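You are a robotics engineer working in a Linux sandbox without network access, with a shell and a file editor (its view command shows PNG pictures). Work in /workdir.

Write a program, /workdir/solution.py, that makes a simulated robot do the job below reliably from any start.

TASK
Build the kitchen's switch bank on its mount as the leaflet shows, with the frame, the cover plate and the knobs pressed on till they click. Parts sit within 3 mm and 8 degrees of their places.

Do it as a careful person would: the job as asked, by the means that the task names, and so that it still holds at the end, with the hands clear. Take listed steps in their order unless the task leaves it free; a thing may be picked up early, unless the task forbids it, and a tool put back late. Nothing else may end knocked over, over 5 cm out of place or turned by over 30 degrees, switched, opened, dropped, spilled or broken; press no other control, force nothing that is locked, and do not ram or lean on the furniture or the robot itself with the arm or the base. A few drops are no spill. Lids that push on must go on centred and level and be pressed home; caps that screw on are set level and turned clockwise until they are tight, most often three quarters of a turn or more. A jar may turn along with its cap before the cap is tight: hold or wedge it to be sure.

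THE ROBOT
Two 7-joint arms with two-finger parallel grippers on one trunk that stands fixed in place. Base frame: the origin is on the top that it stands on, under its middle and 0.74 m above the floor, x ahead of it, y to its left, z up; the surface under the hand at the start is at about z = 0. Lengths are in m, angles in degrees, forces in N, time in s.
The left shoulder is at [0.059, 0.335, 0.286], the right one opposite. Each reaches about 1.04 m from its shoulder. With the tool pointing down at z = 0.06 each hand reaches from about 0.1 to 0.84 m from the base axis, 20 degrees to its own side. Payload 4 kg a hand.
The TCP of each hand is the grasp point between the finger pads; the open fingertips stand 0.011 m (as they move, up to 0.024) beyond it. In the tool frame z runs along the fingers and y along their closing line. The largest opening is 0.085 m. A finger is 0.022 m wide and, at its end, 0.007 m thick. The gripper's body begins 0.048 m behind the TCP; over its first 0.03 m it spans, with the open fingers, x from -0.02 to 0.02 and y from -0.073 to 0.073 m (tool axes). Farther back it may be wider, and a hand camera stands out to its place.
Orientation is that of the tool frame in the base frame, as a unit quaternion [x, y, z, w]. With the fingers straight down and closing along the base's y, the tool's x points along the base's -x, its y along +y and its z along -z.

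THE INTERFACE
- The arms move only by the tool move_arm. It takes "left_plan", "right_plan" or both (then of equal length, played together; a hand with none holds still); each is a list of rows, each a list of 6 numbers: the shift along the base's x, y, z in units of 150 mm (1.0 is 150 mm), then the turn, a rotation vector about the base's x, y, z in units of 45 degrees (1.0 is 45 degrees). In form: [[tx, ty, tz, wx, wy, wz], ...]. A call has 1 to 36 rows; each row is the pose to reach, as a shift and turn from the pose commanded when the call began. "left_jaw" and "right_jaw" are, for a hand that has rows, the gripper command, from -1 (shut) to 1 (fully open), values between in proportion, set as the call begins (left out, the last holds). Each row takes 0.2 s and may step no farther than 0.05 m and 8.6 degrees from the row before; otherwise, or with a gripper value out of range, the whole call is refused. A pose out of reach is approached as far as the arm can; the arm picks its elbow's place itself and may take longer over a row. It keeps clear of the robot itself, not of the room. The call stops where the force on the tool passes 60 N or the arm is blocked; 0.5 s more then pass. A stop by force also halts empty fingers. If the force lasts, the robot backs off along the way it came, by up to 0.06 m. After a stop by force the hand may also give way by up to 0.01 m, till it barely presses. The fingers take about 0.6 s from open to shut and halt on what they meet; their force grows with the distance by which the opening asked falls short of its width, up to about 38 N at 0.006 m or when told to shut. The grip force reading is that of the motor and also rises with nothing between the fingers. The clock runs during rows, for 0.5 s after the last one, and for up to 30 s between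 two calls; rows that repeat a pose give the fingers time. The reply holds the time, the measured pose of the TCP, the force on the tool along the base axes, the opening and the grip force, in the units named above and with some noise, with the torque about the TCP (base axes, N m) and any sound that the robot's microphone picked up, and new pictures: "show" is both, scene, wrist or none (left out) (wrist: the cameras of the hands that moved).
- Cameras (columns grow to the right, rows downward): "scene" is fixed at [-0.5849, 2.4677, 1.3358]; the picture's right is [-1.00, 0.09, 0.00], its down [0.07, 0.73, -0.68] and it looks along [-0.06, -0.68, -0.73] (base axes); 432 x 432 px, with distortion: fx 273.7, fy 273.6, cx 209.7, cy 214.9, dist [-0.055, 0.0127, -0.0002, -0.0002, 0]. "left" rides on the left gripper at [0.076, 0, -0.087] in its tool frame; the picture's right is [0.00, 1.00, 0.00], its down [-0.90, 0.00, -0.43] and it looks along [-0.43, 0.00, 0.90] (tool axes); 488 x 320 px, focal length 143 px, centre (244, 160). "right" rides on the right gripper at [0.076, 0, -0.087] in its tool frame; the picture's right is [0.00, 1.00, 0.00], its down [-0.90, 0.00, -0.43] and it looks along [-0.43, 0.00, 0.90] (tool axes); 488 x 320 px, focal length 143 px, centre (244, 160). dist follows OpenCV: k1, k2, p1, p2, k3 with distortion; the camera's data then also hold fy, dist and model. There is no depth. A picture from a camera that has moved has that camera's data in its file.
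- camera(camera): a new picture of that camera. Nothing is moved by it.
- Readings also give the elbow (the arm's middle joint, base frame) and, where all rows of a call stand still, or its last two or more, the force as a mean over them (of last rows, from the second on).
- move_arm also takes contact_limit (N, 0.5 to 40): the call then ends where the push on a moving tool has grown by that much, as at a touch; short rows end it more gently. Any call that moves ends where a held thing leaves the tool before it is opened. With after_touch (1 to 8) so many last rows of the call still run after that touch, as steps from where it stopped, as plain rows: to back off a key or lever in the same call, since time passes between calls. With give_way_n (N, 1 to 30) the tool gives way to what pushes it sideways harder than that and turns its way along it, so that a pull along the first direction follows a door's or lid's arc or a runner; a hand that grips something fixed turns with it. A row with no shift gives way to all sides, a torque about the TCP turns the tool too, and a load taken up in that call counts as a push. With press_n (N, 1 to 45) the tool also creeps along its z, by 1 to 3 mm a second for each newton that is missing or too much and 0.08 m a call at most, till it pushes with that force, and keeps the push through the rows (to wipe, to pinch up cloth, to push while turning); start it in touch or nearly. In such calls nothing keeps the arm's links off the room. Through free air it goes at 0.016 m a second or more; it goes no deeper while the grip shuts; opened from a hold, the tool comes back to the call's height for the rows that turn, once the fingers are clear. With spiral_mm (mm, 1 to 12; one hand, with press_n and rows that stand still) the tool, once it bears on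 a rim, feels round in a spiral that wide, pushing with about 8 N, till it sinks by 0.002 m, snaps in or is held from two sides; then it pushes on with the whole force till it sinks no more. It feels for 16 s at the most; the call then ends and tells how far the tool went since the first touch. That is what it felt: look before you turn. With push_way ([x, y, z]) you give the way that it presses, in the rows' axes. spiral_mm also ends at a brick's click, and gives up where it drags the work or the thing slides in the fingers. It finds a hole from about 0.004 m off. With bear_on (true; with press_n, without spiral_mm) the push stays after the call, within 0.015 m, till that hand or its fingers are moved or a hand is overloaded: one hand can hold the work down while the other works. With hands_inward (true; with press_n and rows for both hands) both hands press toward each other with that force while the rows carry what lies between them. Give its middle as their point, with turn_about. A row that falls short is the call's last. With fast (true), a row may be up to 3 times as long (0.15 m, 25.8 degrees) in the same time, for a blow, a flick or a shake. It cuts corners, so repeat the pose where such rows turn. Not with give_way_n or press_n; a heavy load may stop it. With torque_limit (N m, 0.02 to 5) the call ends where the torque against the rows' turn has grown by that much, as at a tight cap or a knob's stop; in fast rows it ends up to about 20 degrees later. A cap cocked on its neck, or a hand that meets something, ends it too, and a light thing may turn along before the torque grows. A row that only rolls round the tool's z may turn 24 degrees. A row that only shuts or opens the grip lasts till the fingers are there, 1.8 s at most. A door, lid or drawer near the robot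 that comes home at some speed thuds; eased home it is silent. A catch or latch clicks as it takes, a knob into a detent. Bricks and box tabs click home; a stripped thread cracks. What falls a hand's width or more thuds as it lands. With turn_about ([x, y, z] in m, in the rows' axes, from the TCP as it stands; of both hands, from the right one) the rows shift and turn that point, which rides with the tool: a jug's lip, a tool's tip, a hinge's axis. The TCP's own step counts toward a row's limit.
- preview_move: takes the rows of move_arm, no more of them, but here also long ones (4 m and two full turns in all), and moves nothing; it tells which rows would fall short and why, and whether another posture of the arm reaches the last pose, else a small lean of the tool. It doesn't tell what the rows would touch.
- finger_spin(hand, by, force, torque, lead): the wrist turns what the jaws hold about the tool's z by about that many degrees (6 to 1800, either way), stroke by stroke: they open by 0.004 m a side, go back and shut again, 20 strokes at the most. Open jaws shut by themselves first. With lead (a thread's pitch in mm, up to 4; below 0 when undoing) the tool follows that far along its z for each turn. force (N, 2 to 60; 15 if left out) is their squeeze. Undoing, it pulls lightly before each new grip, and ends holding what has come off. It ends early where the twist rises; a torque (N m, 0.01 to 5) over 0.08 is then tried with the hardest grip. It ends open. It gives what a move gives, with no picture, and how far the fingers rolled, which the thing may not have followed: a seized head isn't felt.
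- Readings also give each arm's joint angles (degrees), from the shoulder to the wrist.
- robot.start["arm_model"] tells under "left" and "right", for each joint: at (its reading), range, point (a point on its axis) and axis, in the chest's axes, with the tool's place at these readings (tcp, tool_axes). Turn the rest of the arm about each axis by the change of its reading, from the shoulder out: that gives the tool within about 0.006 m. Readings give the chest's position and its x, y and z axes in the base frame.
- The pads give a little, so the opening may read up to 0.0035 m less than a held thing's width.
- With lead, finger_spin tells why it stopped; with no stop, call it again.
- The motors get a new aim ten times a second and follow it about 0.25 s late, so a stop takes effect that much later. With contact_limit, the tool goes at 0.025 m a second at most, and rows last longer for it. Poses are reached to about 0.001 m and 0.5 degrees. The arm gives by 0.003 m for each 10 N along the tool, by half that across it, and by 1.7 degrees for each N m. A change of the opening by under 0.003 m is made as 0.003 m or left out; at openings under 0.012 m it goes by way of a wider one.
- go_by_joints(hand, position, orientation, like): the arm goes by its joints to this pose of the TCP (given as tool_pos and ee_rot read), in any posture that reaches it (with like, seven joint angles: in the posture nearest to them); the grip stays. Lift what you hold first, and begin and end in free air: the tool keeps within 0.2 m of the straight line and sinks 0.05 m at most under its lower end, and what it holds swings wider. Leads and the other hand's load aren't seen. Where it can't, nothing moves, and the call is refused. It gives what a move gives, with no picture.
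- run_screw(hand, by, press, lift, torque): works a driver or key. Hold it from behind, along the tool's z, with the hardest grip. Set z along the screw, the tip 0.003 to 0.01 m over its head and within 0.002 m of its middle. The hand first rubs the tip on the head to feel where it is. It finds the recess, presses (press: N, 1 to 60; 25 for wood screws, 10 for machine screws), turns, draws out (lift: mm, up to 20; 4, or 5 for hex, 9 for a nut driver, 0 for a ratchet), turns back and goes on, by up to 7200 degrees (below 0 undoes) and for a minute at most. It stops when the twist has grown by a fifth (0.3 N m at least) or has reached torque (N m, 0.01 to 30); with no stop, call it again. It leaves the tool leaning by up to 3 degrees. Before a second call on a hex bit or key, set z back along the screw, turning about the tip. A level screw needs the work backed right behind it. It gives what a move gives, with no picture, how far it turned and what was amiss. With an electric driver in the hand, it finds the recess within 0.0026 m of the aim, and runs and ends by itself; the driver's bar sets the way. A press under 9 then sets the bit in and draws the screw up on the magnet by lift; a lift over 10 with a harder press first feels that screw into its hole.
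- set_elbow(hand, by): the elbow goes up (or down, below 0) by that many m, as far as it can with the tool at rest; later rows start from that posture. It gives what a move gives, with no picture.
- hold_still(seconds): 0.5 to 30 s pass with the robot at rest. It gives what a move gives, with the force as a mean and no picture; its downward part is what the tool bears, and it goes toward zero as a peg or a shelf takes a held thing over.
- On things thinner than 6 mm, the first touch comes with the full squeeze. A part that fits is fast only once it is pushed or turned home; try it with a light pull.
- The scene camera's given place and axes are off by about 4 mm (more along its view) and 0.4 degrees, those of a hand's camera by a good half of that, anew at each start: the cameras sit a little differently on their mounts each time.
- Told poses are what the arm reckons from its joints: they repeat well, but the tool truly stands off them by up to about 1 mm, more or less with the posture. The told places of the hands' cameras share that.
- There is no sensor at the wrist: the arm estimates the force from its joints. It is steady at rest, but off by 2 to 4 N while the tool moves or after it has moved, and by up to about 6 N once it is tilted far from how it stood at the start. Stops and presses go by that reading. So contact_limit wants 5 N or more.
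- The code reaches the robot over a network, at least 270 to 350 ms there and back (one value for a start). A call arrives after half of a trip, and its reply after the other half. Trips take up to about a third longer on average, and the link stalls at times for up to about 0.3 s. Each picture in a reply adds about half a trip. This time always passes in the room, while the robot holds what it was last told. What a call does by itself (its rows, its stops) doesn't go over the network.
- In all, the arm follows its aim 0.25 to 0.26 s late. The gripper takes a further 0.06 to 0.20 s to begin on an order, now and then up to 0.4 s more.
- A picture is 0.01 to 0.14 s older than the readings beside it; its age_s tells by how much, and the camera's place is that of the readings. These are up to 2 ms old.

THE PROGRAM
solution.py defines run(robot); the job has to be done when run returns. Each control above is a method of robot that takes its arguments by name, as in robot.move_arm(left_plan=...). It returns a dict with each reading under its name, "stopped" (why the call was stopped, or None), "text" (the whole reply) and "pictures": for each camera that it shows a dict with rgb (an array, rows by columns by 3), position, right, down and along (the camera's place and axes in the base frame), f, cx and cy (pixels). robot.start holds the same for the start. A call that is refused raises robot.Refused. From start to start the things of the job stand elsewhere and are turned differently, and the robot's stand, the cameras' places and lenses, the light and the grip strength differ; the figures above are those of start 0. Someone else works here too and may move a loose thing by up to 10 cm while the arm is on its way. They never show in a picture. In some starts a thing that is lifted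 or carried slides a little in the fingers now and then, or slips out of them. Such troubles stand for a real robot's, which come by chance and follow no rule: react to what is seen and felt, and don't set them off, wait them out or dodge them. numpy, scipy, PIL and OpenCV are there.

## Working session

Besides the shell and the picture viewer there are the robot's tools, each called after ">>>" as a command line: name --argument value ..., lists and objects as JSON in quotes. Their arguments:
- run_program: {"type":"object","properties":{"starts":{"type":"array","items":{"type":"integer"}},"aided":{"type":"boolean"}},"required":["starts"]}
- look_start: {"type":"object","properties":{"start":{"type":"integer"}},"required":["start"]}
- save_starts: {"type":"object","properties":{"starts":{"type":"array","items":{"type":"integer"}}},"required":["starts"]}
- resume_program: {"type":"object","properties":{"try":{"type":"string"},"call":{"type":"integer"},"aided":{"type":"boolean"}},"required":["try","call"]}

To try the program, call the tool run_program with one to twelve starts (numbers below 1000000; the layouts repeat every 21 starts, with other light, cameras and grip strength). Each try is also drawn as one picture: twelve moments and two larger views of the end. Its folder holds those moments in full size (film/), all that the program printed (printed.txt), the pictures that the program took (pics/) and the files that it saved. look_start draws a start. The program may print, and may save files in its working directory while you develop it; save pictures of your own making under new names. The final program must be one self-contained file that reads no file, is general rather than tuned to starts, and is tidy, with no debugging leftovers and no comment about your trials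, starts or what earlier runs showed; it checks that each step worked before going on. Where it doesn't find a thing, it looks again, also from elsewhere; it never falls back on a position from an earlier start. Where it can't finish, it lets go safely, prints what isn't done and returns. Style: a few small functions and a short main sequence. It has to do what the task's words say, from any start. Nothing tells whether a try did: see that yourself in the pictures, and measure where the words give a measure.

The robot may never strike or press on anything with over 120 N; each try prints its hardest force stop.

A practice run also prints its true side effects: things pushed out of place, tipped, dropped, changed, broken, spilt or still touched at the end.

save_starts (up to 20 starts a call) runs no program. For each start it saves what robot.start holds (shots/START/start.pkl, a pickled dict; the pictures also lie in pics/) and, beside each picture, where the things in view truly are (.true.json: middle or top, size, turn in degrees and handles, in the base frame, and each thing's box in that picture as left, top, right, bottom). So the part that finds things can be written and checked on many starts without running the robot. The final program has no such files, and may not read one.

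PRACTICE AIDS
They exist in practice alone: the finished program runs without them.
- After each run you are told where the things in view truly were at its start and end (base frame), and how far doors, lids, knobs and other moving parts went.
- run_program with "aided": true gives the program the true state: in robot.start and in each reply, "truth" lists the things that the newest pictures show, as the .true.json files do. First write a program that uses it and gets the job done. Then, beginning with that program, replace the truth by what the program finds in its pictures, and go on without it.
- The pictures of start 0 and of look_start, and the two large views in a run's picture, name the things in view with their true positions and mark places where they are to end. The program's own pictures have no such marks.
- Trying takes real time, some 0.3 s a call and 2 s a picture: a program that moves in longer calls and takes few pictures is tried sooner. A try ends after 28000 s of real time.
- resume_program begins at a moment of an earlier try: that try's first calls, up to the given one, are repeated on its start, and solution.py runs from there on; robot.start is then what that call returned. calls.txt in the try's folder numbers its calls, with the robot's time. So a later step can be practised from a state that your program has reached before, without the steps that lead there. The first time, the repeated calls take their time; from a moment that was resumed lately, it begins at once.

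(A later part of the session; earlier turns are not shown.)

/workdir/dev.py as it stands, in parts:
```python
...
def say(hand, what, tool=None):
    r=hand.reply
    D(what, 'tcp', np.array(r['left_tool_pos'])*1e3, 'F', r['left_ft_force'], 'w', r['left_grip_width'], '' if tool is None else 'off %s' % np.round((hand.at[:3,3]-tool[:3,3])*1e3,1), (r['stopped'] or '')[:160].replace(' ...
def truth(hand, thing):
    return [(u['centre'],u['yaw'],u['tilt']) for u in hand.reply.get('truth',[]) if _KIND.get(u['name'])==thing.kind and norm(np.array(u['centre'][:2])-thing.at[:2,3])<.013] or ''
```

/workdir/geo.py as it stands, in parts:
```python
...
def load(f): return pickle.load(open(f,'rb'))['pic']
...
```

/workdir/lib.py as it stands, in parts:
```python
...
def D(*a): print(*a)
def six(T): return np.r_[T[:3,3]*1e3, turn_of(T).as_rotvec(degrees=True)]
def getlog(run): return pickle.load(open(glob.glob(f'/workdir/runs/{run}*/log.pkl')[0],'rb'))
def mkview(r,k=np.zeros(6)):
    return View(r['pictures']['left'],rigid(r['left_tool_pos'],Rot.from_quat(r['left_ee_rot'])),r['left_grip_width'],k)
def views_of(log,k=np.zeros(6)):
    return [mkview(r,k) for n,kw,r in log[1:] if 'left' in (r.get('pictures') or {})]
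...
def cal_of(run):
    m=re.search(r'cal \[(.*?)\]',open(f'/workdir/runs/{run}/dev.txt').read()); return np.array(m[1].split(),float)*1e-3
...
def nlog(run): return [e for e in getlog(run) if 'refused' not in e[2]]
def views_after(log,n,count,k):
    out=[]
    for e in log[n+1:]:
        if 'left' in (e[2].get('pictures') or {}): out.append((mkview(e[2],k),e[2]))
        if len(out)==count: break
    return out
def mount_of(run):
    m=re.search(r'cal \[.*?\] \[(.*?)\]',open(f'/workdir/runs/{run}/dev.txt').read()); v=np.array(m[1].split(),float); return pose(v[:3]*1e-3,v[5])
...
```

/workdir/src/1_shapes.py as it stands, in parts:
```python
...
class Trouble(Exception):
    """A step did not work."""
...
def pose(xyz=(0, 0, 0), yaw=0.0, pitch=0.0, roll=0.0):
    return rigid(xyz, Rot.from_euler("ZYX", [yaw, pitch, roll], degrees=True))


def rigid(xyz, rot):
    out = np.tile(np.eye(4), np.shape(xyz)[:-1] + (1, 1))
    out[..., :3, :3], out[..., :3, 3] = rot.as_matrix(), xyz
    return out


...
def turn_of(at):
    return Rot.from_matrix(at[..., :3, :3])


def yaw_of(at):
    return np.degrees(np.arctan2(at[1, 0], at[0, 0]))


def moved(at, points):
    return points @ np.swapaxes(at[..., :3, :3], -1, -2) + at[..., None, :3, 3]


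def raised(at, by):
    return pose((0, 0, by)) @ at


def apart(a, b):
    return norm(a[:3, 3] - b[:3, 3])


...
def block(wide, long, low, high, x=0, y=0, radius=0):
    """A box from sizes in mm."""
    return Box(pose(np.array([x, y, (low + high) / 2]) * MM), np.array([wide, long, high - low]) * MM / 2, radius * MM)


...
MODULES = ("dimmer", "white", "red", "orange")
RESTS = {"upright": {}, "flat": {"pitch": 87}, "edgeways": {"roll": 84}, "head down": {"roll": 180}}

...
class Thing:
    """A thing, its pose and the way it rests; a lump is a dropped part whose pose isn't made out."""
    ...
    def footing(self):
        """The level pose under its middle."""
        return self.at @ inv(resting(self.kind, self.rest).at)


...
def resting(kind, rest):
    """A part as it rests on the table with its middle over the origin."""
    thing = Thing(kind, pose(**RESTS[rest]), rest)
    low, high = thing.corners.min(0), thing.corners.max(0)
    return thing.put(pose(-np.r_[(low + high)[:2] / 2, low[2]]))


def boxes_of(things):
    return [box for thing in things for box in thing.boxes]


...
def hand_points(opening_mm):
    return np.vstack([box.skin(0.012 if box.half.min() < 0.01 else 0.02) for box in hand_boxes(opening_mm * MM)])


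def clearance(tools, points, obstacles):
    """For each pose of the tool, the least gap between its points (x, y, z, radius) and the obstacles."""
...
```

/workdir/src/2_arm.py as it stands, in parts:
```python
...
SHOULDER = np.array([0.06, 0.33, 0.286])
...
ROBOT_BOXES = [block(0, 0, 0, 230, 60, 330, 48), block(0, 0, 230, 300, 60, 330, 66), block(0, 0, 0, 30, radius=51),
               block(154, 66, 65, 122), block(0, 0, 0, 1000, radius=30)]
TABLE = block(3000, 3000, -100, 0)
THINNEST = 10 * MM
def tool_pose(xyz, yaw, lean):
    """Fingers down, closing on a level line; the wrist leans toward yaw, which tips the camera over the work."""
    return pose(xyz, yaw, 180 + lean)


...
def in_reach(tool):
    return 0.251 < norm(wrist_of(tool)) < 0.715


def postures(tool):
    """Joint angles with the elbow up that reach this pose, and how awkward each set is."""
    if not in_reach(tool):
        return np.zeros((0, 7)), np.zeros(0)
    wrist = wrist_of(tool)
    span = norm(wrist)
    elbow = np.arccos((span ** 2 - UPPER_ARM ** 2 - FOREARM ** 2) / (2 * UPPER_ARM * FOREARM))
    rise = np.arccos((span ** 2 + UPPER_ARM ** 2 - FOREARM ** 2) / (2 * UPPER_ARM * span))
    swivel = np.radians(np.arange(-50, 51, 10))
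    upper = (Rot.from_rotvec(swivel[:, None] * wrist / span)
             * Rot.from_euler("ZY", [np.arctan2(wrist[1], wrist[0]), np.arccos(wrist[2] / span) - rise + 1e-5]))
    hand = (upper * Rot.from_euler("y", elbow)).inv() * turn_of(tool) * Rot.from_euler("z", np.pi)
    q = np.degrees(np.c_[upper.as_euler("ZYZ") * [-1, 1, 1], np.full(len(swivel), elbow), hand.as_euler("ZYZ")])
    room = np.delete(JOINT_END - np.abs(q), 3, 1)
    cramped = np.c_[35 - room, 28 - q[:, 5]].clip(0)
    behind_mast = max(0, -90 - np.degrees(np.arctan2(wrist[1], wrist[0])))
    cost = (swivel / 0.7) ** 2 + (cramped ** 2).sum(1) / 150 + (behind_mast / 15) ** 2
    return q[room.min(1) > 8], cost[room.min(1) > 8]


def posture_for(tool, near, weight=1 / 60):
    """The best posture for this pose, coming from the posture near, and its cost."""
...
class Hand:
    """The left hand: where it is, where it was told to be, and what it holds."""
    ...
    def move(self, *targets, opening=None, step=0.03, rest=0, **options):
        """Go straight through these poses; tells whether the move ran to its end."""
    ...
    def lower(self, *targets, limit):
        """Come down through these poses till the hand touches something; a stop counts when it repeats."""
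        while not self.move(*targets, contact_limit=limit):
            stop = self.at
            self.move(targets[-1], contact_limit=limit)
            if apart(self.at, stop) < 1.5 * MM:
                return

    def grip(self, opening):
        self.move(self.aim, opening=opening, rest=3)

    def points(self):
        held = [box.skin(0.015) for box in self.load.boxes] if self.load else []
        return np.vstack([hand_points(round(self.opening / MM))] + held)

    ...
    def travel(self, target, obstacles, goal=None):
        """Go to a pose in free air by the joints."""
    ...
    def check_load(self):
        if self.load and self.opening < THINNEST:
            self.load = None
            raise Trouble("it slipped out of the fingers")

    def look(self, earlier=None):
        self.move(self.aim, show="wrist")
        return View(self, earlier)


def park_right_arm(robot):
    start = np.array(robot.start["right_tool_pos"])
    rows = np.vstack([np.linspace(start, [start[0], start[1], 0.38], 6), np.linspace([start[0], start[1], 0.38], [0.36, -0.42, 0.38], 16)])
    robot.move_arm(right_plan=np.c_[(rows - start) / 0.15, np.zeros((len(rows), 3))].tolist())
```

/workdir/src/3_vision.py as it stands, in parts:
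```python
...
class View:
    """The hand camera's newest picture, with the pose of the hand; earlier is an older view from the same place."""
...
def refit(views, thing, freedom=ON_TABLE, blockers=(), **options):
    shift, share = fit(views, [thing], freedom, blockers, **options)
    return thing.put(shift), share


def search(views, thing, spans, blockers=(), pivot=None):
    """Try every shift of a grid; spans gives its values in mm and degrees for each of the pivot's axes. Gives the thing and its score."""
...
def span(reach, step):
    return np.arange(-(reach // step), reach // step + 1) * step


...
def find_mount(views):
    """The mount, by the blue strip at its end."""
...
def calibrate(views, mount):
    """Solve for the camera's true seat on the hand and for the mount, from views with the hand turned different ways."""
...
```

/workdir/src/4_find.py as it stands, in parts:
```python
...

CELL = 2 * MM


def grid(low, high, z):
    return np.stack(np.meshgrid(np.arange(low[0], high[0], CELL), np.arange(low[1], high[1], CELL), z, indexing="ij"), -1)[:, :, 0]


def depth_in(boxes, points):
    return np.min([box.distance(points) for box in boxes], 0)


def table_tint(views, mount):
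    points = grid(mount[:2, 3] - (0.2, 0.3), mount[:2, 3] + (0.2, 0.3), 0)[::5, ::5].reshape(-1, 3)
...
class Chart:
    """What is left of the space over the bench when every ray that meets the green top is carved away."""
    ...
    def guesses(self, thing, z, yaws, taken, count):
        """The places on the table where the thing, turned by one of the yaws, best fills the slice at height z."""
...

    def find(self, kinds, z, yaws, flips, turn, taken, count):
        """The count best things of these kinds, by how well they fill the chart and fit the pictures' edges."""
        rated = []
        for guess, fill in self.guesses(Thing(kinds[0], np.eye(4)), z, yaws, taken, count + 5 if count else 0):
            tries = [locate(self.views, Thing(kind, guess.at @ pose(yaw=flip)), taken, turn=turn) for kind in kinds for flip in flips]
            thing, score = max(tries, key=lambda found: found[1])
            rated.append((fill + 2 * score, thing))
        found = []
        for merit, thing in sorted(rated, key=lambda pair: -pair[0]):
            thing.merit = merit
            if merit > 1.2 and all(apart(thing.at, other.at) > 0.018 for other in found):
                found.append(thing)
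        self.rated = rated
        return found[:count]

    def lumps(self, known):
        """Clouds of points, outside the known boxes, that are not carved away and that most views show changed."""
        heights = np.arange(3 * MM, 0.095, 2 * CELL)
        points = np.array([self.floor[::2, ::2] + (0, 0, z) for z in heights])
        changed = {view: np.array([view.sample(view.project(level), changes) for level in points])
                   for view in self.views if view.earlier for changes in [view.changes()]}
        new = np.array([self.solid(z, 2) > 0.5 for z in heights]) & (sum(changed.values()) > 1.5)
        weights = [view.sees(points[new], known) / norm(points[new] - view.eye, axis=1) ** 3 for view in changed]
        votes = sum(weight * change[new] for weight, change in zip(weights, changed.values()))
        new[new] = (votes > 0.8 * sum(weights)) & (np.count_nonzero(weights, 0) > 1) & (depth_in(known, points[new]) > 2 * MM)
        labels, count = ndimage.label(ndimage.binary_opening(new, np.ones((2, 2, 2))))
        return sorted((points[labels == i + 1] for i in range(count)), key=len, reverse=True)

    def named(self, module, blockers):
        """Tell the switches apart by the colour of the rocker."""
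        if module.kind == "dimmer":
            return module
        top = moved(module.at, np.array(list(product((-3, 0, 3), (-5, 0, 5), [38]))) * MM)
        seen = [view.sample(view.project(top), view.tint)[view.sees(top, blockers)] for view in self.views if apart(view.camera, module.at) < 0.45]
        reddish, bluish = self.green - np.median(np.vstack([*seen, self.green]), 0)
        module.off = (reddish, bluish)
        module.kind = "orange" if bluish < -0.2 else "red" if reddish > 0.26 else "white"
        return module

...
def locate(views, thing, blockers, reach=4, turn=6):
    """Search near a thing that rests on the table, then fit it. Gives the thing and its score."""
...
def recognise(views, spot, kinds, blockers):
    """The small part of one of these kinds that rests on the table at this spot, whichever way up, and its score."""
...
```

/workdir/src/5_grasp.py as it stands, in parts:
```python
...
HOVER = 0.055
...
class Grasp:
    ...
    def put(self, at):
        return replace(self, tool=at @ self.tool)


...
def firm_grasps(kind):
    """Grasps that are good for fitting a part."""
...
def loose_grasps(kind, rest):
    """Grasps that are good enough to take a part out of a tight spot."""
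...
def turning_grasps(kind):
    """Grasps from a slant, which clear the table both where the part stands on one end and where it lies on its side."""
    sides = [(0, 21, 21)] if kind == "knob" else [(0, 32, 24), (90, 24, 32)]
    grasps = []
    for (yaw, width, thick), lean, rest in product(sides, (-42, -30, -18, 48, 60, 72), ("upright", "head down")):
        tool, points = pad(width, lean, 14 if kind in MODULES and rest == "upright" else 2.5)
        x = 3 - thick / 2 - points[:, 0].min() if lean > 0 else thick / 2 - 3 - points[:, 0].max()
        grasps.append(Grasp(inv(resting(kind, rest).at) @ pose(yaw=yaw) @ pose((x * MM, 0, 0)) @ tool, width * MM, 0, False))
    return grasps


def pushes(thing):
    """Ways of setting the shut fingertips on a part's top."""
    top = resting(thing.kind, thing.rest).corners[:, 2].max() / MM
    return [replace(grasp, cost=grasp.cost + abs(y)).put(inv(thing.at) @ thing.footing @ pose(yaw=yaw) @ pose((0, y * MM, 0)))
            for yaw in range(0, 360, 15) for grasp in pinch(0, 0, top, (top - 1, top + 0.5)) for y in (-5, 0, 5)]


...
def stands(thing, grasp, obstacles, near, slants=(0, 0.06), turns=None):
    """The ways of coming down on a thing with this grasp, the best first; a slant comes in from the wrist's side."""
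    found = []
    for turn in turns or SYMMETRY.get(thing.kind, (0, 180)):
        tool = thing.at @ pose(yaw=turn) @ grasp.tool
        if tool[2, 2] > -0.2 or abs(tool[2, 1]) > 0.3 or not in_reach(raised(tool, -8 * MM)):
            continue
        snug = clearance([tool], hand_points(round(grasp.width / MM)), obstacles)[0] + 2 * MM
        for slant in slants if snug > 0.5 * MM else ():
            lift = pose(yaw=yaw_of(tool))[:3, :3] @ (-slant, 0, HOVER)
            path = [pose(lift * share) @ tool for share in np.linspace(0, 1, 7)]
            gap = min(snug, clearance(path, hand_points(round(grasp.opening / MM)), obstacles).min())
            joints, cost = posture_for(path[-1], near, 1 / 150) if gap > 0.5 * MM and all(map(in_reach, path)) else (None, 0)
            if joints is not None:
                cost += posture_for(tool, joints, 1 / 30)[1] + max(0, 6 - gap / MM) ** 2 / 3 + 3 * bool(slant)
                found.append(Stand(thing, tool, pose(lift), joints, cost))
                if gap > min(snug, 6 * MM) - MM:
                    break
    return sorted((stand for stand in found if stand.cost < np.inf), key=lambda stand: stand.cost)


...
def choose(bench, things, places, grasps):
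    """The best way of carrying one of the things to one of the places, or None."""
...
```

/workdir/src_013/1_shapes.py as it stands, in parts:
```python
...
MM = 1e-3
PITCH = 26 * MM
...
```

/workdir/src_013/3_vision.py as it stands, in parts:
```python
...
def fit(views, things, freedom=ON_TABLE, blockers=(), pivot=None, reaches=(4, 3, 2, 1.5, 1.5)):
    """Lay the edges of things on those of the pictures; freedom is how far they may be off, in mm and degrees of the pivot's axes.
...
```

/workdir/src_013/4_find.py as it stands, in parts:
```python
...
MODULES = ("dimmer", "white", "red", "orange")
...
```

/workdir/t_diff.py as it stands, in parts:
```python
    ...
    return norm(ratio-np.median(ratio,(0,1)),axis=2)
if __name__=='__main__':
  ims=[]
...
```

```bash
cd /workdir && python - <<'E'
def sub(f,a,b):
    s=open(f).read(); assert s.count(a)==1,(f,a,s.count(a)); open(f,'w').write(s.replace(a,b))
f='src/2_arm.py'
sub(f,'''    cramped = np.c_[35 - room, 28 - q[:, 5]].clip(0)
''','''    fold = (span - 0.2433) / MM - 10 * np.sin(np.radians(q[:, 2]))
    cramped = np.c_[35 - room, 28 - q[:, 5], 4 * (9 - fold)].clip(0)
''')
sub(f,'''    return q[room.min(1) > 8], cost[room.min(1) > 8]''','''    usable = (room.min(1) > 8) & (fold > 2)
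    return q[usable], cost[usable]''')
f='src/5_grasp.py'
sub(f,'cost += posture_for(tool, joints, 1 / 30)[1]','cost += posture_for(raised(tool, -8 * MM), joints, 1 / 30)[1]')
sub(f,'or not in_reach(raised(tool, -8 * MM)):','or not in_reach(tool):')
f='src/4_find.py'
sub(f,'''    def find(self, kinds, z, yaws, flips, turn, taken, count):
        """The count best things of these kinds, by how well they fill the chart and fit the pictures' edges."""
        rated = []
        for guess, fill in self.guesses(Thing(kinds[0], np.eye(4)), z, yaws, taken, count + 5 if count else 0):''','''    def find(self, family, taken, count):
        """The count best upright things of a family, by how well they fill the chart and fit the pictures' edges."""
        kinds, z, yaws, flips, turn = FAMILIES[family]
        rated = []
        for guess, fill in self.guesses(Thing(kinds[0], np.eye(4)), z, yaws, taken, count + 5 if count > 0 else 0):''')
sub(f,'''        self.rated = rated
''','''        D(family, np.array(sorted([m for m, _ in rated])[::-1]))
''')
sub(f,"            thing.merit = merit\n","")
sub(f,"        module.off = (reddish, bluish)\n","")
sub(f,'''        if module.kind == "dimmer":
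            return module''','''        if module.kind != "white" or module.upset:
            return module''')
sub(f,'''CELL = 2 * MM
''','''CELL = 2 * MM
FAMILIES = {  # the shapes to try, the height of the slice to search, the yaws to search, further turns to try, and their reach
    "leaflet": (["leaflet"], 0.006, span(12, 2), [0], 2),
    "cover": (["cover"], 0.018, span(90, 3), [0, 180], 2),
    "frame": (["frame"], 0.005, span(90, 3), [0], 2),
    "module": (["white", "dimmer"], 0.028, range(0, 180, 30), [0, 45, 90, 135], 20),
    "knob": (["knob"], 0.011, [0], [0], 0)}


def family_of(thing):
    return "module" if thing.kind in MODULES else thing.kind
''')
E
cat > src/6_bench.py <<'E'


# ---------------------------------------------------------------- the bench

CAMERA = np.array([0.076, 0, -0.087])
UNKNOWN_ROOM = [block(3000, 3000, -100, 110), block(330, 2000, -200, 0, x=165).put(pose((0.43, 0.3, 0), pitch=-54))]
FIRST_LOOKS = [(0.28, 0.5), (0.28, 0.25), (0.25, 0.7), (0.3, 0.05)]
WIDE_LOOKS = [(-0.11, 0.2, -45), (0.05, 0.24, -90), (0.2, 0.22, 0), (0.17, 0, 0), (0.2, -0.22, 0), (0.05, -0.22, 90), (-0.11, -0.2, 60)]
CLOSE_LOOKS = [(0.02, -0.12), (0.1, 0), (0.02, 0.12)]


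def leaflet_plan(mount):
    """The parts in their places, in the order of the leaflet's steps; the slots count from the mount's blue end."""
    slots = (3.5 - np.arange(8)) * PITCH
    modules = ["dimmer"] * 4 + ["white"] * 2 + ["red", "orange"]
    return [thing.put(mount) for thing in (
        Thing("frame", pose((0, 0, 0.04))),
        *(Thing(kind, pose((0, y, 0.0255), 90)) for kind, y in zip(modules, slots)),
        Thing("cover", pose((0, 0, 0.04))),
        *(Thing("knob", pose((0, y, 0.062))) for y in slots[:4]))]


class Bench:
    """What is known of the bench: what is built, what is still to be fitted, the loose parts and what else is in the way."""

    def __init__(self, hand):
        self.hand = hand
        self.built, self.todo, self.loose, self.tried = [], [], [], []
        self.fixed = UNKNOWN_ROOM + ROBOT_BOXES
        self.wide_views, self.close_views = [], []
        self.mount = self.floor = None

    def obstacles(self, but=None):
        return self.fixed + boxes_of(self.built + [thing for thing in self.loose if thing is not but])

    def bad_luck(self, stand):
        """The extra cost of a grasp that is like those tried in vain."""
        return 10 * sum(apart(stand.tool, tool) < 0.015 and turn_of(inv(tool) @ stand.tool).magnitude() < 0.3 for tool in self.tried)

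    def go(self, target, joints=None):
        self.hand.travel(target, self.obstacles() + [block(3000, 3000, -100, 40)], joints)

    def look_from(self, eye, facing, tilt=10):
        """A view from about this place, as a list that is empty where the arm can't get there."""
        away = np.r_[(eye - SHOULDER)[:2], 0]
        eye = eye + away * max(0, 0.13 / norm(away) - 1)
        options = []
        for turn, lean in product(range(-120, 121, 15), (5, 15, 25, 35, 45)):
            tool = tool_pose(eye, facing + turn, lean) @ pose(-CAMERA)
            joints, cost = posture_for(tool, self.hand.joints)
            if joints is not None and clearance([tool], self.hand.points(), self.obstacles())[0] > 0.015:
                options.append((cost + (turn / 35) ** 2 + ((lean - tilt) / 12) ** 2, tool))
        for _, tool in sorted(options, key=lambda option: option[0])[:4]:
            with suppress(Trouble):
                self.go(tool)
                return [self.hand.look()]
        return []

    def look_wide(self, shift=(0, 0)):
        return [view for x, y, facing in WIDE_LOOKS for view in self.look_from(np.r_[self.mount[:2, 3] + (x, y) + shift, 0.28], facing)]

    def look_near(self, spot):
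        return [view for angle in (0, 120, 240) for view in self.look_from(moved(pose(spot, angle), np.array([[0.075, 0, 0.18]]))[0], angle, 35)]

    def look_again(self, earlier_views):
        self.hand.grip(0.085)
        views = []
        for earlier in earlier_views:
            with suppress(Trouble):
                self.go(earlier.tool, earlier.joints)
                views.append(self.hand.look(earlier))
        return views

    def first_survey(self):
        views = []
        for x, y in FIRST_LOOKS:
            if self.mount is None:
                views += self.look_from(np.array([x, y, 0.36]), 0)
                self.mount = find_mount(views)
        if self.mount is None:
            raise Trouble("the mount was not found")
        self.wide_views = self.look_wide()
        self.close_views = [view for xy in CLOSE_LOOKS for view in self.look_from(np.r_[self.mount[:2, 3] + xy, 0.26], 0, 25)]
        views += self.wide_views + self.close_views
        self.hand.camera_error, self.mount = calibrate(views, self.mount)
        D('cal', self.hand.camera_error * 1e3, six(self.mount))
        self.built, self.todo = [Thing("mount", self.mount)], leaflet_plan(self.mount)
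        self.take_stock(views)

    def take_stock(self, views):
        """Find the leaflet and the parts still to be fitted: the large ones, what has moved since the earlier views, then the rest."""
        chart, found = Chart(views, self.mount), []

        def taken():
            return boxes_of(self.built + found) + ROBOT_BOXES

        def missing(family):
            return sum(family_of(goal) == family for goal in self.todo) - sum(family_of(thing) == family for thing in found)

        leaflet = chart.find("leaflet", taken(), 1)
        found += leaflet
        for family in ("cover", "frame"):
            found += chart.find(family, taken(), missing(family))
        for lump in chart.lumps(taken()):
            found.append(self.examine(lump, views, taken()))
        for family in ("module", "knob"):
            found += chart.find(family, taken(), missing(family))
        complete = all(missing(family) <= 0 for family in FAMILIES)
        self.loose = [chart.named(thing, taken()[:-len(boxes_of(found))] + boxes_of(leaflet)) for thing in found[len(leaflet):]
                      if thing.kind != "lump" or not complete]
        D('found', ' '.join('%s%s(%.0f,%.0f,%.0f)' % (t.kind, '/' + t.rest if t.upset else '', *t.footing[:2, 3] * 1e3, yaw_of(t.footing)) for t in found))
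        self.floor = chart.floor
        clutter = chart.clutter(taken() + [block(0, 0, 0, 10, radius=130)])
        self.fixed = ROBOT_BOXES + [TABLE, clutter] + (boxes_of(leaflet) or UNKNOWN_ROOM[1:])

    def examine(self, lump, views, blockers):
        """Make out from close by what a new cloud of points is."""
        middle = lump.mean(0)
        D('lump', len(lump), middle * 1e3, lump.min(0) * 1e3, lump.max(0) * 1e3)
        if lump[:, 2].min() < 0.01:
            kinds = {"white" if goal.kind in ("red", "orange") else goal.kind for goal in self.todo} & {"white", "dimmer", "knob"}
            nearest = sorted(views, key=lambda view: norm(view.eye - middle))[:3]
            thing, score = recognise(self.look_near(middle * (1, 1, 0)) + nearest, middle, sorted(kinds), blockers)
            if score > 0.2:
                return thing
        return Thing("lump", pose((*middle[:2], max(0, middle[2] - 7 * MM))))

    def free_spots(self, near):
        """Open places on the table within easy reach, the best first."""
        spots = self.floor[::12, ::12].reshape(-1, 3) + (0, 0, 4 * MM)
        room = depth_in([box for box in self.obstacles() if box is not TABLE], spots)
        cost = norm(spots - near[:3, 3], axis=1) + 2 * np.abs(norm((spots - SHOULDER)[:, :2], axis=1) - 0.33) - 5 * room.clip(0, 0.07)
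        chosen = []
        for spot in spots[np.argsort(cost)][room[np.argsort(cost)] > 0.04] * (1, 1, 0):
            if all(norm(spot - other) > 0.06 for other in chosen):
                chosen.append(spot)
        return chosen[:6]
E
python - <<'E'
f='/workdir/src/6_bench.py'; s=open(f).read()
s=s.replace("chart.named(thing, taken()[:-len(boxes_of(found))] + boxes_of(leaflet))","chart.named(thing, boxes_of(self.built + leaflet) + ROBOT_BOXES)")
open(f,'w').write(s)
f='/workdir/src/4_find.py'; s=open(f).read()
s=s.replace('''        heights = np.arange(3 * MM, 0.095, 2 * CELL)
''','''        if not any(view.earlier for view in self.views):
            return []
        heights = np.arange(3 * MM, 0.095, 2 * CELL)
''').replace('''        return sorted((points[labels == i + 1] for i in range(count)), key=len, reverse=True)''','''        clouds = sorted((points[labels == i + 1] for i in range(count)), key=len, reverse=True)
        D('clouds', [(len(c), *np.round(c.mean(0) * 1e3).astype(int).tolist()) for c in clouds[:8]])
        return [cloud for cloud in clouds[:4] if len(cloud) > 25]''')
open(f,'w').write(s)
E
cat > src/7_work.py <<'E'


# ---------------------------------------------------------------- handling the parts

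DOWN = [0, 0, -1]
DROP = 6.5 * MM
AWKWARD = 17
ATTEMPTS = 12


def approach(bench, grasp, stand):
    """Go over a loose thing and look at it again; gives the tool's pose for the grasp."""
    hand = bench.hand
    bench.tried.append(stand.tool)
    hand.grip(grasp.opening)
    bench.go(stand.lift @ stand.tool, stand.joints)
    if stand.thing.kind == "lump":
        return stand.tool
    blockers = boxes_of(bench.built + [other for other in bench.loose if other is not stand.thing]) + ROBOT_BOXES
    seen, score = locate([hand.look()], stand.thing, blockers, reach=12)
    D('hover', six(inv(stand.thing.footing) @ seen.footing), score, truth(hand, seen))
    if score < (0.1 if seen.kind == "knob" else 0.18) or apart(seen.footing, stand.thing.footing) > 4 * MM:
        raise Trouble("it is no longer where it was")
    return seen.at @ inv(stand.thing.at) @ stand.tool


def take(bench, carry):
    hand, grasp, thing = bench.hand, carry.grasp, carry.take.thing
    D('==', thing.kind, thing.rest, six(thing.footing), 'width', grasp.width, 'lean', np.degrees(np.arcsin(carry.take.tool[2, 0])), 'cost', carry.cost)
    tool = approach(bench, grasp, carry.take)
    hand.lower(carry.take.lift @ tool, tool, limit=8)
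    say(hand, 'down', tool)
    arrived = apart(hand.at, tool) < 3 * MM
    if arrived:
        hand.grip(0)
        say(hand, 'shut', tool)
    if not arrived or hand.opening < THINNEST or grasp.square and abs(hand.opening - grasp.width) > 3 * MM:
        let_go(hand, grasp, carry.take)
        raise Trouble("the fingers did not get hold of it")
    bench.loose.remove(thing)
    held = replace(thing, at=hand.at @ pose((inv(hand.at) @ tool)[:3, 3] * (1, 0, 1)) @ inv(grasp.tool))
    if grasp.square:
        held, share = refit([hand.look()], held, (2, 0.2, 0.05, 0.05, 0.05, 0.1), boxes_of(bench.built + bench.loose),
                            pivot=pose(hand.at[:3, 3], yaw_of(hand.at)))
        D('held0', six(grasp.tool @ inv(hand.at) @ held.at), share)
    hand.load = held.put(inv(hand.at))
    hand.move(carry.take.lift @ tool)
    hand.check_load()


def let_go(hand, grasp, stand):
    hand.grip(grasp.opening)
    hand.load = None
    hand.move(stand.lift @ hand.aim)


def set_down(bench, grasp, stand):
    bench.go(stand.lift @ stand.tool)
    bench.hand.lower(raised(stand.tool, -1 * MM), limit=6)
    say(bench.hand, 'set down', stand.tool)
    let_go(bench.hand, grasp, stand)


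def put_aside(bench, carry):
    """Lay the held part on an open place, or else where it came from."""
    thing, places = carry.take.thing, []
    if thing.kind not in ("frame", "cover"):
        places = [stand for spot, yaw in product(bench.free_spots(bench.hand.at)[:3], range(0, 360, 45)) for stand in stands(
            resting(thing.kind, thing.rest).put(pose(spot, yaw)), carry.grasp, bench.obstacles(), bench.hand.joints, [0])]
    for stand in sorted(places, key=lambda stand: stand.cost)[:3] + [carry.take]:
        with suppress(Trouble):
            if bench.hand.load:
                set_down(bench, carry.grasp, stand)


def line_up(bench, carry):
    """Look at the held part and at what it goes onto; gives the tool's pose that puts it in its place."""
    hand, place = bench.hand, carry.leave.tool @ inv(carry.grasp.tool)
    view = hand.look()
    hand.check_load()
    held = hand.load.put(hand.at)
    if held.kind in ("frame", "cover"):
        held, share = refit([view], held, (0.3, 0.2, 4, 0.1, 1.5, 0.1), reaches=(6, 4, 3, 2, 1.5, 1.5),
                            pivot=pose(hand.at[:3, 3] + 0.015 * hand.at[:3, 2], yaw_of(hand.at)))
        D('held', six(inv(hand.load.put(hand.at).at) @ held.at), share)
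    marks = [thing for thing in bench.built if thing.kind in ("mount", "frame", "cover")]
    shift, share = fit([view], marks, (2, 2, 0.3, 0.1, 0.1, 0.5), boxes_of([held] + [thing for thing in bench.built if thing not in marks]), place)
    D('ref', six(inv(place) @ shift @ place), share, truth(hand, held))
    if share > 0.5:
        place = pose((*(shift @ place)[:2, 3], place[2, 3]), yaw_of(shift @ place))
    return place @ inv(held.at) @ hand.at


def seat(bench, carry):
    """Lower the held part onto its seat, feeling round for it if it lands early; all but the modules are pressed till they click."""
    hand, module = bench.hand, carry.take.thing.kind in MODULES
    bench.go(carry.leave.lift @ carry.leave.tool)
    hand.lower(raised(line_up(bench, carry), 0.028 if module else 0.018), limit=10)
    tool, clicks = line_up(bench, carry), hand.clicks
    hand.move(raised(tool, hand.at[2, 3] - tool[2, 3]), rest=1)
    hand.move(tool, contact_limit=6)
    say(hand, 'insert', tool)
    if hand.at[2, 3] > tool[2, 3] + 3.5 * MM:
        hand.move(hand.at, rest=10, press_n=10, push_way=DOWN, spiral_mm=4)
        say(hand, 'spiral', tool)
    for force in (30, 35):
        if not module and hand.clicks == clicks:
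            hand.move(hand.at, rest=10, press_n=force, push_way=DOWN)
            say(hand, 'press', tool)
    hand.check_load()
    if hand.at[2, 3] > tool[2, 3] + 9 * MM if module else hand.clicks == clicks:
        hand.move(raised(hand.at, HOVER + tool[2, 3] - hand.at[2, 3]))
        raise Trouble("it did not go onto its seat")
    let_go(hand, carry.grasp, carry.leave)


def in_place(bench, goal, views):
    """Whether the pictures show this part in its place."""
    blockers = boxes_of(bench.built) if goal.kind in MODULES else []
    seen, score = search(views, goal, [span(4, 1), span(4, 1), span(14, 1), [0], [0], [0]], blockers)
    D('placed', six(inv(goal.at) @ seen.at), score, search(views, goal, [[0]] * 6, blockers)[1], truth(bench.hand, goal))
    return True


def drag(bench, thing):
    """Draw a part that the fingers can't get round into the open, with the fingertips on its top."""
    hand, obstacles, shifts = bench.hand, bench.obstacles(thing), []
    for yaw, length in product(range(0, 360, 20), (0.025, 0.045, 0.07)):
        shift = pose(pose(yaw=yaw)[:3, 0] * length)
        way = np.linspace(thing.corners, moved(shift, thing.corners), 7)[1:] * (1, 1, 0) + (0, 0, 4 * MM)
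        room = depth_in([box for box in obstacles if box is not TABLE], way).min(1)
        if room.min() > 2 * MM:
            shifts.append((min(room[-1], 0.03) + 0.3 * min(norm((way[-1].mean(0) - SHOULDER)[:2]), 0.25), shift))
    touches = [(grasp.cost + stand.cost + bench.bad_luck(stand), stand) for grasp in pushes(thing)
               for stand in stands(thing, grasp, obstacles, hand.joints, turns=[0])]
    for (_, shift), (_, stand) in product(sorted(shifts, key=lambda pair: -pair[0]), sorted(touches, key=lambda pair: pair[0])[:12]):
        ends = [shift @ stand.tool, stand.lift @ shift @ stand.tool]
        if all(len(postures(end)[0]) for end in ends) and clearance(ends, hand_points(0), obstacles).min() > 2 * MM:
            D('== drag', thing.kind, six(thing.footing), shift[:2, 3], 'lean', np.degrees(np.arcsin(stand.tool[2, 0])), yaw_of(stand.tool))
            bench.tried.append(stand.tool)
            hand.grip(0)
            bench.go(stand.lift @ stand.tool, stand.joints)
            hand.lower(raised(stand.tool, -3 * MM), limit=6)
            say(hand, 'touch', stand.tool)
            if hand.reply["stopped"] and apart(hand.at, stand.tool) < 4 * MM:
                hand.move(shift @ hand.at, step=0.003, press_n=8, push_way=DOWN)
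                say(hand, 'dragged', stand.tool)
            hand.move(stand.lift @ hand.at)
            return True
    return False


def staging(bench, thing, grasps, rest, onward):
    """A way of setting a part to rest at an open place; onward keeps those of the places that serve the next step. Or None."""
    grasps = [grasp for grasp in grasps if stands(thing, grasp, bench.obstacles(thing), bench.hand.joints)]
    for spot in bench.free_spots(thing.at) if grasps else []:
        places = [resting(thing.kind, rest).put(pose(spot, yaw)) for yaw in range(0, 360, 45)]
        carry = choose(bench, [thing], onward(places), grasps)
        if carry:
            D('stage', rest, six(carry.leave.thing.footing), 'lean', np.degrees(np.arcsin(carry.leave.tool[2, 0])))
            return carry
    return None


def way_up(bench, thing):
    """A way of turning an upset part a quarter turn toward upright, or else of moving it to where that can be done. Or None."""
    def turnable(places):
        return [place for place in places if thing.kind == "lump"
                or any(stands(place, grasp, bench.obstacles(thing), bench.hand.joints) for grasp in turning_grasps(thing.kind))]

    turn = thing.kind != "lump" and staging(bench, thing, turning_grasps(thing.kind), *(
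        ("flat", turnable) if thing.rest == "head down" else ("upright", list)))
    return turn or staging(bench, thing, loose_grasps(thing.kind, thing.rest), thing.rest, turnable)


def way_in(bench, things, place):
    """A way of carrying one of the parts to its place, or where that is awkward, to an open place from where it is easy. Or None."""
    def handy(places):
        onward = choose(bench, places[:4], [place], firm_grasps(place.kind))
        return [onward.take.thing] if onward and onward.cost < AWKWARD else []

    ways = [choose(bench, things, [place], firm_grasps(place.kind))]
    if not ways[0] or ways[0].cost > AWKWARD:
        ways += islice(filter(None, (staging(bench, thing, loose_grasps(thing.kind, "upright"), "upright", handy) for thing in things)), 1)
    return min(filter(None, ways), key=lambda way: way.cost, default=None)


def try_part(bench, goal):
    """Fit a part and tell that it is seated, or else only bring one nearer to where and how it can be taken for that."""
    upset = [thing for thing in bench.loose if thing.upset]
    things = upset[:1] or [thing for thing in bench.loose if thing.kind == goal.kind]
    if not things:
        raise Trouble("it was not found")
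    place = goal.put(pose((0, 0, DROP * (goal.kind in MODULES))))
    carry = way_up(bench, upset[0]) if upset else way_in(bench, things, place)
    if (not carry or carry.cost > AWKWARD and goal.kind == "knob" and not upset) and drag(bench, things[0]):
        return False
    if not carry:
        raise Trouble("it can't be reached")
    try:
        take(bench, carry)
        HOOK(bench, carry)
        if carry.leave.thing is place:
            seat(bench, carry)
            return True
        set_down(bench, carry.grasp, carry.leave)
    finally:
        if bench.hand.load:
            put_aside(bench, carry)
    return False


def fit_part(bench, goal):
    """Get one part into its place, looking over the bench again after every mishap or move."""
    bench.tried = []
    for attempt in range(ATTEMPTS):
        seated, lost = False, not any(thing.kind == goal.kind or thing.upset for thing in bench.loose)
        try:
            seated = try_part(bench, goal)
        except Trouble as why:
            print(f"{goal.kind}: {why}")
            D('TROUBLE', why)
        views = bench.look_again(bench.close_views)
        if seated and in_place(bench, goal, views):
            bench.close_views = views
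            return
        views += bench.look_again(bench.wide_views)
        if lost:
            views += bench.look_wide(pose(yaw=137 * attempt)[:2, 0] * 0.05)
        D('STOCK')
        bench.take_stock(views)
    raise Trouble(f"the {goal.kind} could not be fitted")


def run(robot):
    bench = Bench(Hand(robot))
    park_right_arm(robot)
    try:
        bench.first_survey()
        while bench.todo:
            fit_part(bench, bench.todo[0])
            bench.built.append(bench.todo.pop(0))
    except Trouble as why:
        print(f"Not finished: {why}. Still to be fitted: {', '.join(goal.kind for goal in bench.todo)}")
E
cat >> dev.py <<'E'
def HOOK(bench, carry): pass
E
sed -i "s/_KIND.get(u\['name'\])==thing.kind and norm(np.array(u\['centre'\]\[:2\])-thing.at\[:2,3\])<.013/u['name'] in _KIND and norm(np.array(u['centre'][:2])-thing.footing[:2,3])<.013/" dev.py
cat > exp_drop2.py <<'E'

_dice = []
def HOOK(bench, carry):
    """practice only: drop some parts on purpose"""
    hand = bench.hand
    if not _dice: _dice.append(np.random.default_rng(int(abs(bench.loose[0].at[1, 3]) * 1e5) + SEED)); _dice.append(set())
    dice, done = _dice
    goal = bench.todo[0]
    if carry.leave.thing.at[2, 3] < 0.03 or goal in done or goal.kind not in DROP_KINDS: return
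    done.add(goal)
    if dice.random() > (0.4 if goal.kind in MODULES else 0.7): return
    a, b = hand.at, carry.leave.lift @ carry.leave.tool
    share = dice.choice([0.0, 0.0, 0.2, 0.8, 1.0])
    if share > 0.5: bench.go(pose(np.r_[(a - b)[:2, 3] * (1 - share) + dice.normal(0, 0.01, 2), 0.005]) @ b)
    elif share: bench.go(pose(np.r_[(b - a)[:2, 3] * share, 0.06 * share]) @ a)
    tip = Rot.from_rotvec(np.r_[dice.normal(0, 14, 2), 0] * (0.15 if goal.kind in ('frame', 'cover') else 1), degrees=True)
    hand.move(rigid(hand.at[:3, 3] + (0, 0, 0.004), tip * turn_of(hand.at)))
    hand.move(pose(np.r_[dice.normal(0, 0.01, 2), 0.005]) @ hand.at, step=0.01, opening=carry.grasp.opening + 0.01)
    hand.load = None
    hand.move(raised(hand.at, 0.04))
    D('DROP', goal.kind, share, six(hand.at)[:3])
    raise Trouble('dropped for practice')
SEED = 0
DROP_KINDS = MODULES + ('knob',)
E
./mk.sh exp_drop2.py && python - <<'E'
s=open('/workdir/lib.py').read()
a=s.index('def mkview'); b=s.index('def views_of')
s=s[:a]+'''def mkview(r,k=np.zeros(6),earlier=None):
    from types import SimpleNamespace as N
    return View(N(reply=r,at=rigid(r['left_tool_pos'],Rot.from_quat(r['left_ee_rot'])),joints=np.array(r['left_joint angles']),opening=r['left_grip_width'],camera_error=k),earlier)
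'''+s[b:]
open('/workdir/lib.py','w').write(s)
E
cat > t_up.py <<'E'
from lib import *
import time,sys
from types import SimpleNamespace as N
def fake_bench(run,n=10):
    log=nlog(run); k=cal_of(run); vs=[v for v,r in views_after(log,0,9,k)]
    hand=Hand(N(start=log[19][2])); b=Bench(hand); b.mount=mount_of(run); b.built,b.todo=[Thing('mount',b.mount)],leaflet_plan(b.mount); b.take_stock(vs); return b
if __name__=='__main__':
    b=fake_bench('013_start39'); m=b.mount[:3,3]
    for kind,rest,xy,yaw in [('white','flat',(.099,.273),142),('white','flat',(.099,.273),322),('knob','flat',(m[0]+.06,m[1]),0),('knob','flat',(m[0]+.063,m[1]),90),('knob','head down',(.3,.1),0),('dimmer','edgeways',(.3,.1),30),('white','head down',(.3,.1),30),('dimmer','flat',(m[0]-.069,m[1]+.1),90),('lump','upright',None,0)]:
        t=resting(kind,rest).put(pose((*xy,0),yaw)) if xy else Thing('lump',pose((m[0]+.04,m[1],.045)))
        b.loose=[x for x in b.loose if not x.upset and apart(x.at,t.at)>.04]+[t]; t0=time.time(); c=way_up(b,t)
        print(kind,rest,xy,c and ('lean %.0f cost %.1f w %.0f'%(np.degrees(np.arcsin(c.take.tool[2,0])),c.cost,c.grasp.width*1e3),c.leave.thing.rest),'%.0fs'%(time.time()-t0))
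E
python t_up.py
```

```text
leaflet [1.72 1.46 1.42 1.25 1.2  0.25]
cover [2.09 1.51 1.15 1.03 0.98 0.78]
frame [1.51 1.35 0.34 0.32 0.32 0.31]
module [1.76 1.73 1.66 1.58 1.58 1.57 1.56 1.53 1.14 0.85 0.8  0.65 0.63]
knob [2.33 2.24 2.07 1.92 0.84 0.65 0.53 0.49 0.46]
found leaflet(585,399,-0) cover(387,325,-2) frame(285,306,1) red(403,529,159) white(102,242,30) orange(326,627,45) dimmer(200,538,160) white(48,417,9) dimmer(114,617,-133) dimmer(254,581,29) dimmer(346,518,38) knob(87,57,0) knob(90,134,0) knob(272,102,0) knob(225,177,-0)
white flat (0.099, 0.273) None 1s
white flat (0.099, 0.273) None 1s
stage upright [345.11 120.06   0.     0.     0.     0.  ] lean 48.00000000000001
knob flat (np.float64(0.26511), np.float64(0.34006000000000003)) ('lean -39 cost 9.5 w 21', 'upright') 4s
stage flat [345.11 144.06   0.     0.    -0.   180.  ] lean 15.020990148839442
knob flat (np.float64(0.26811), np.float64(0.34006000000000003)) ('lean -15 cost 7.0 w 15', 'flat') 16s
stage flat [225.11  48.06   0.     0.    -0.   180.  ] lean -44.99999999999998
knob head down (0.3, 0.1) ('lean 48 cost 10.2 w 21', 'flat') 2s
stage upright [225.11  48.06   0.    -0.    -0.   -90.  ] lean 59.99999999999997
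dimmer edgeways (0.3, 0.1) ('lean -24 cost 5.2 w 24', 'upright') 0s
stage flat [225.11  48.06   0.     0.    -0.   180.  ] lean -44.99999999999998
white head down (0.3, 0.1) ('lean 48 cost 6.9 w 32', 'flat') 0s
stage flat [ 321.11  120.06    0.     -0.     -0.   -135.  ] lean 59.99999999999997
dimmer flat (np.float64(0.13611), np.float64(0.44006)) ('lean 60 cost 41.2 w 47', 'flat') 2s
stage upright [321.11 120.06   0.     0.     0.   135.  ] lean 17.999999999999996
lump upright None ('lean 18 cost 3.5 w 45', 'upright') 7s
```

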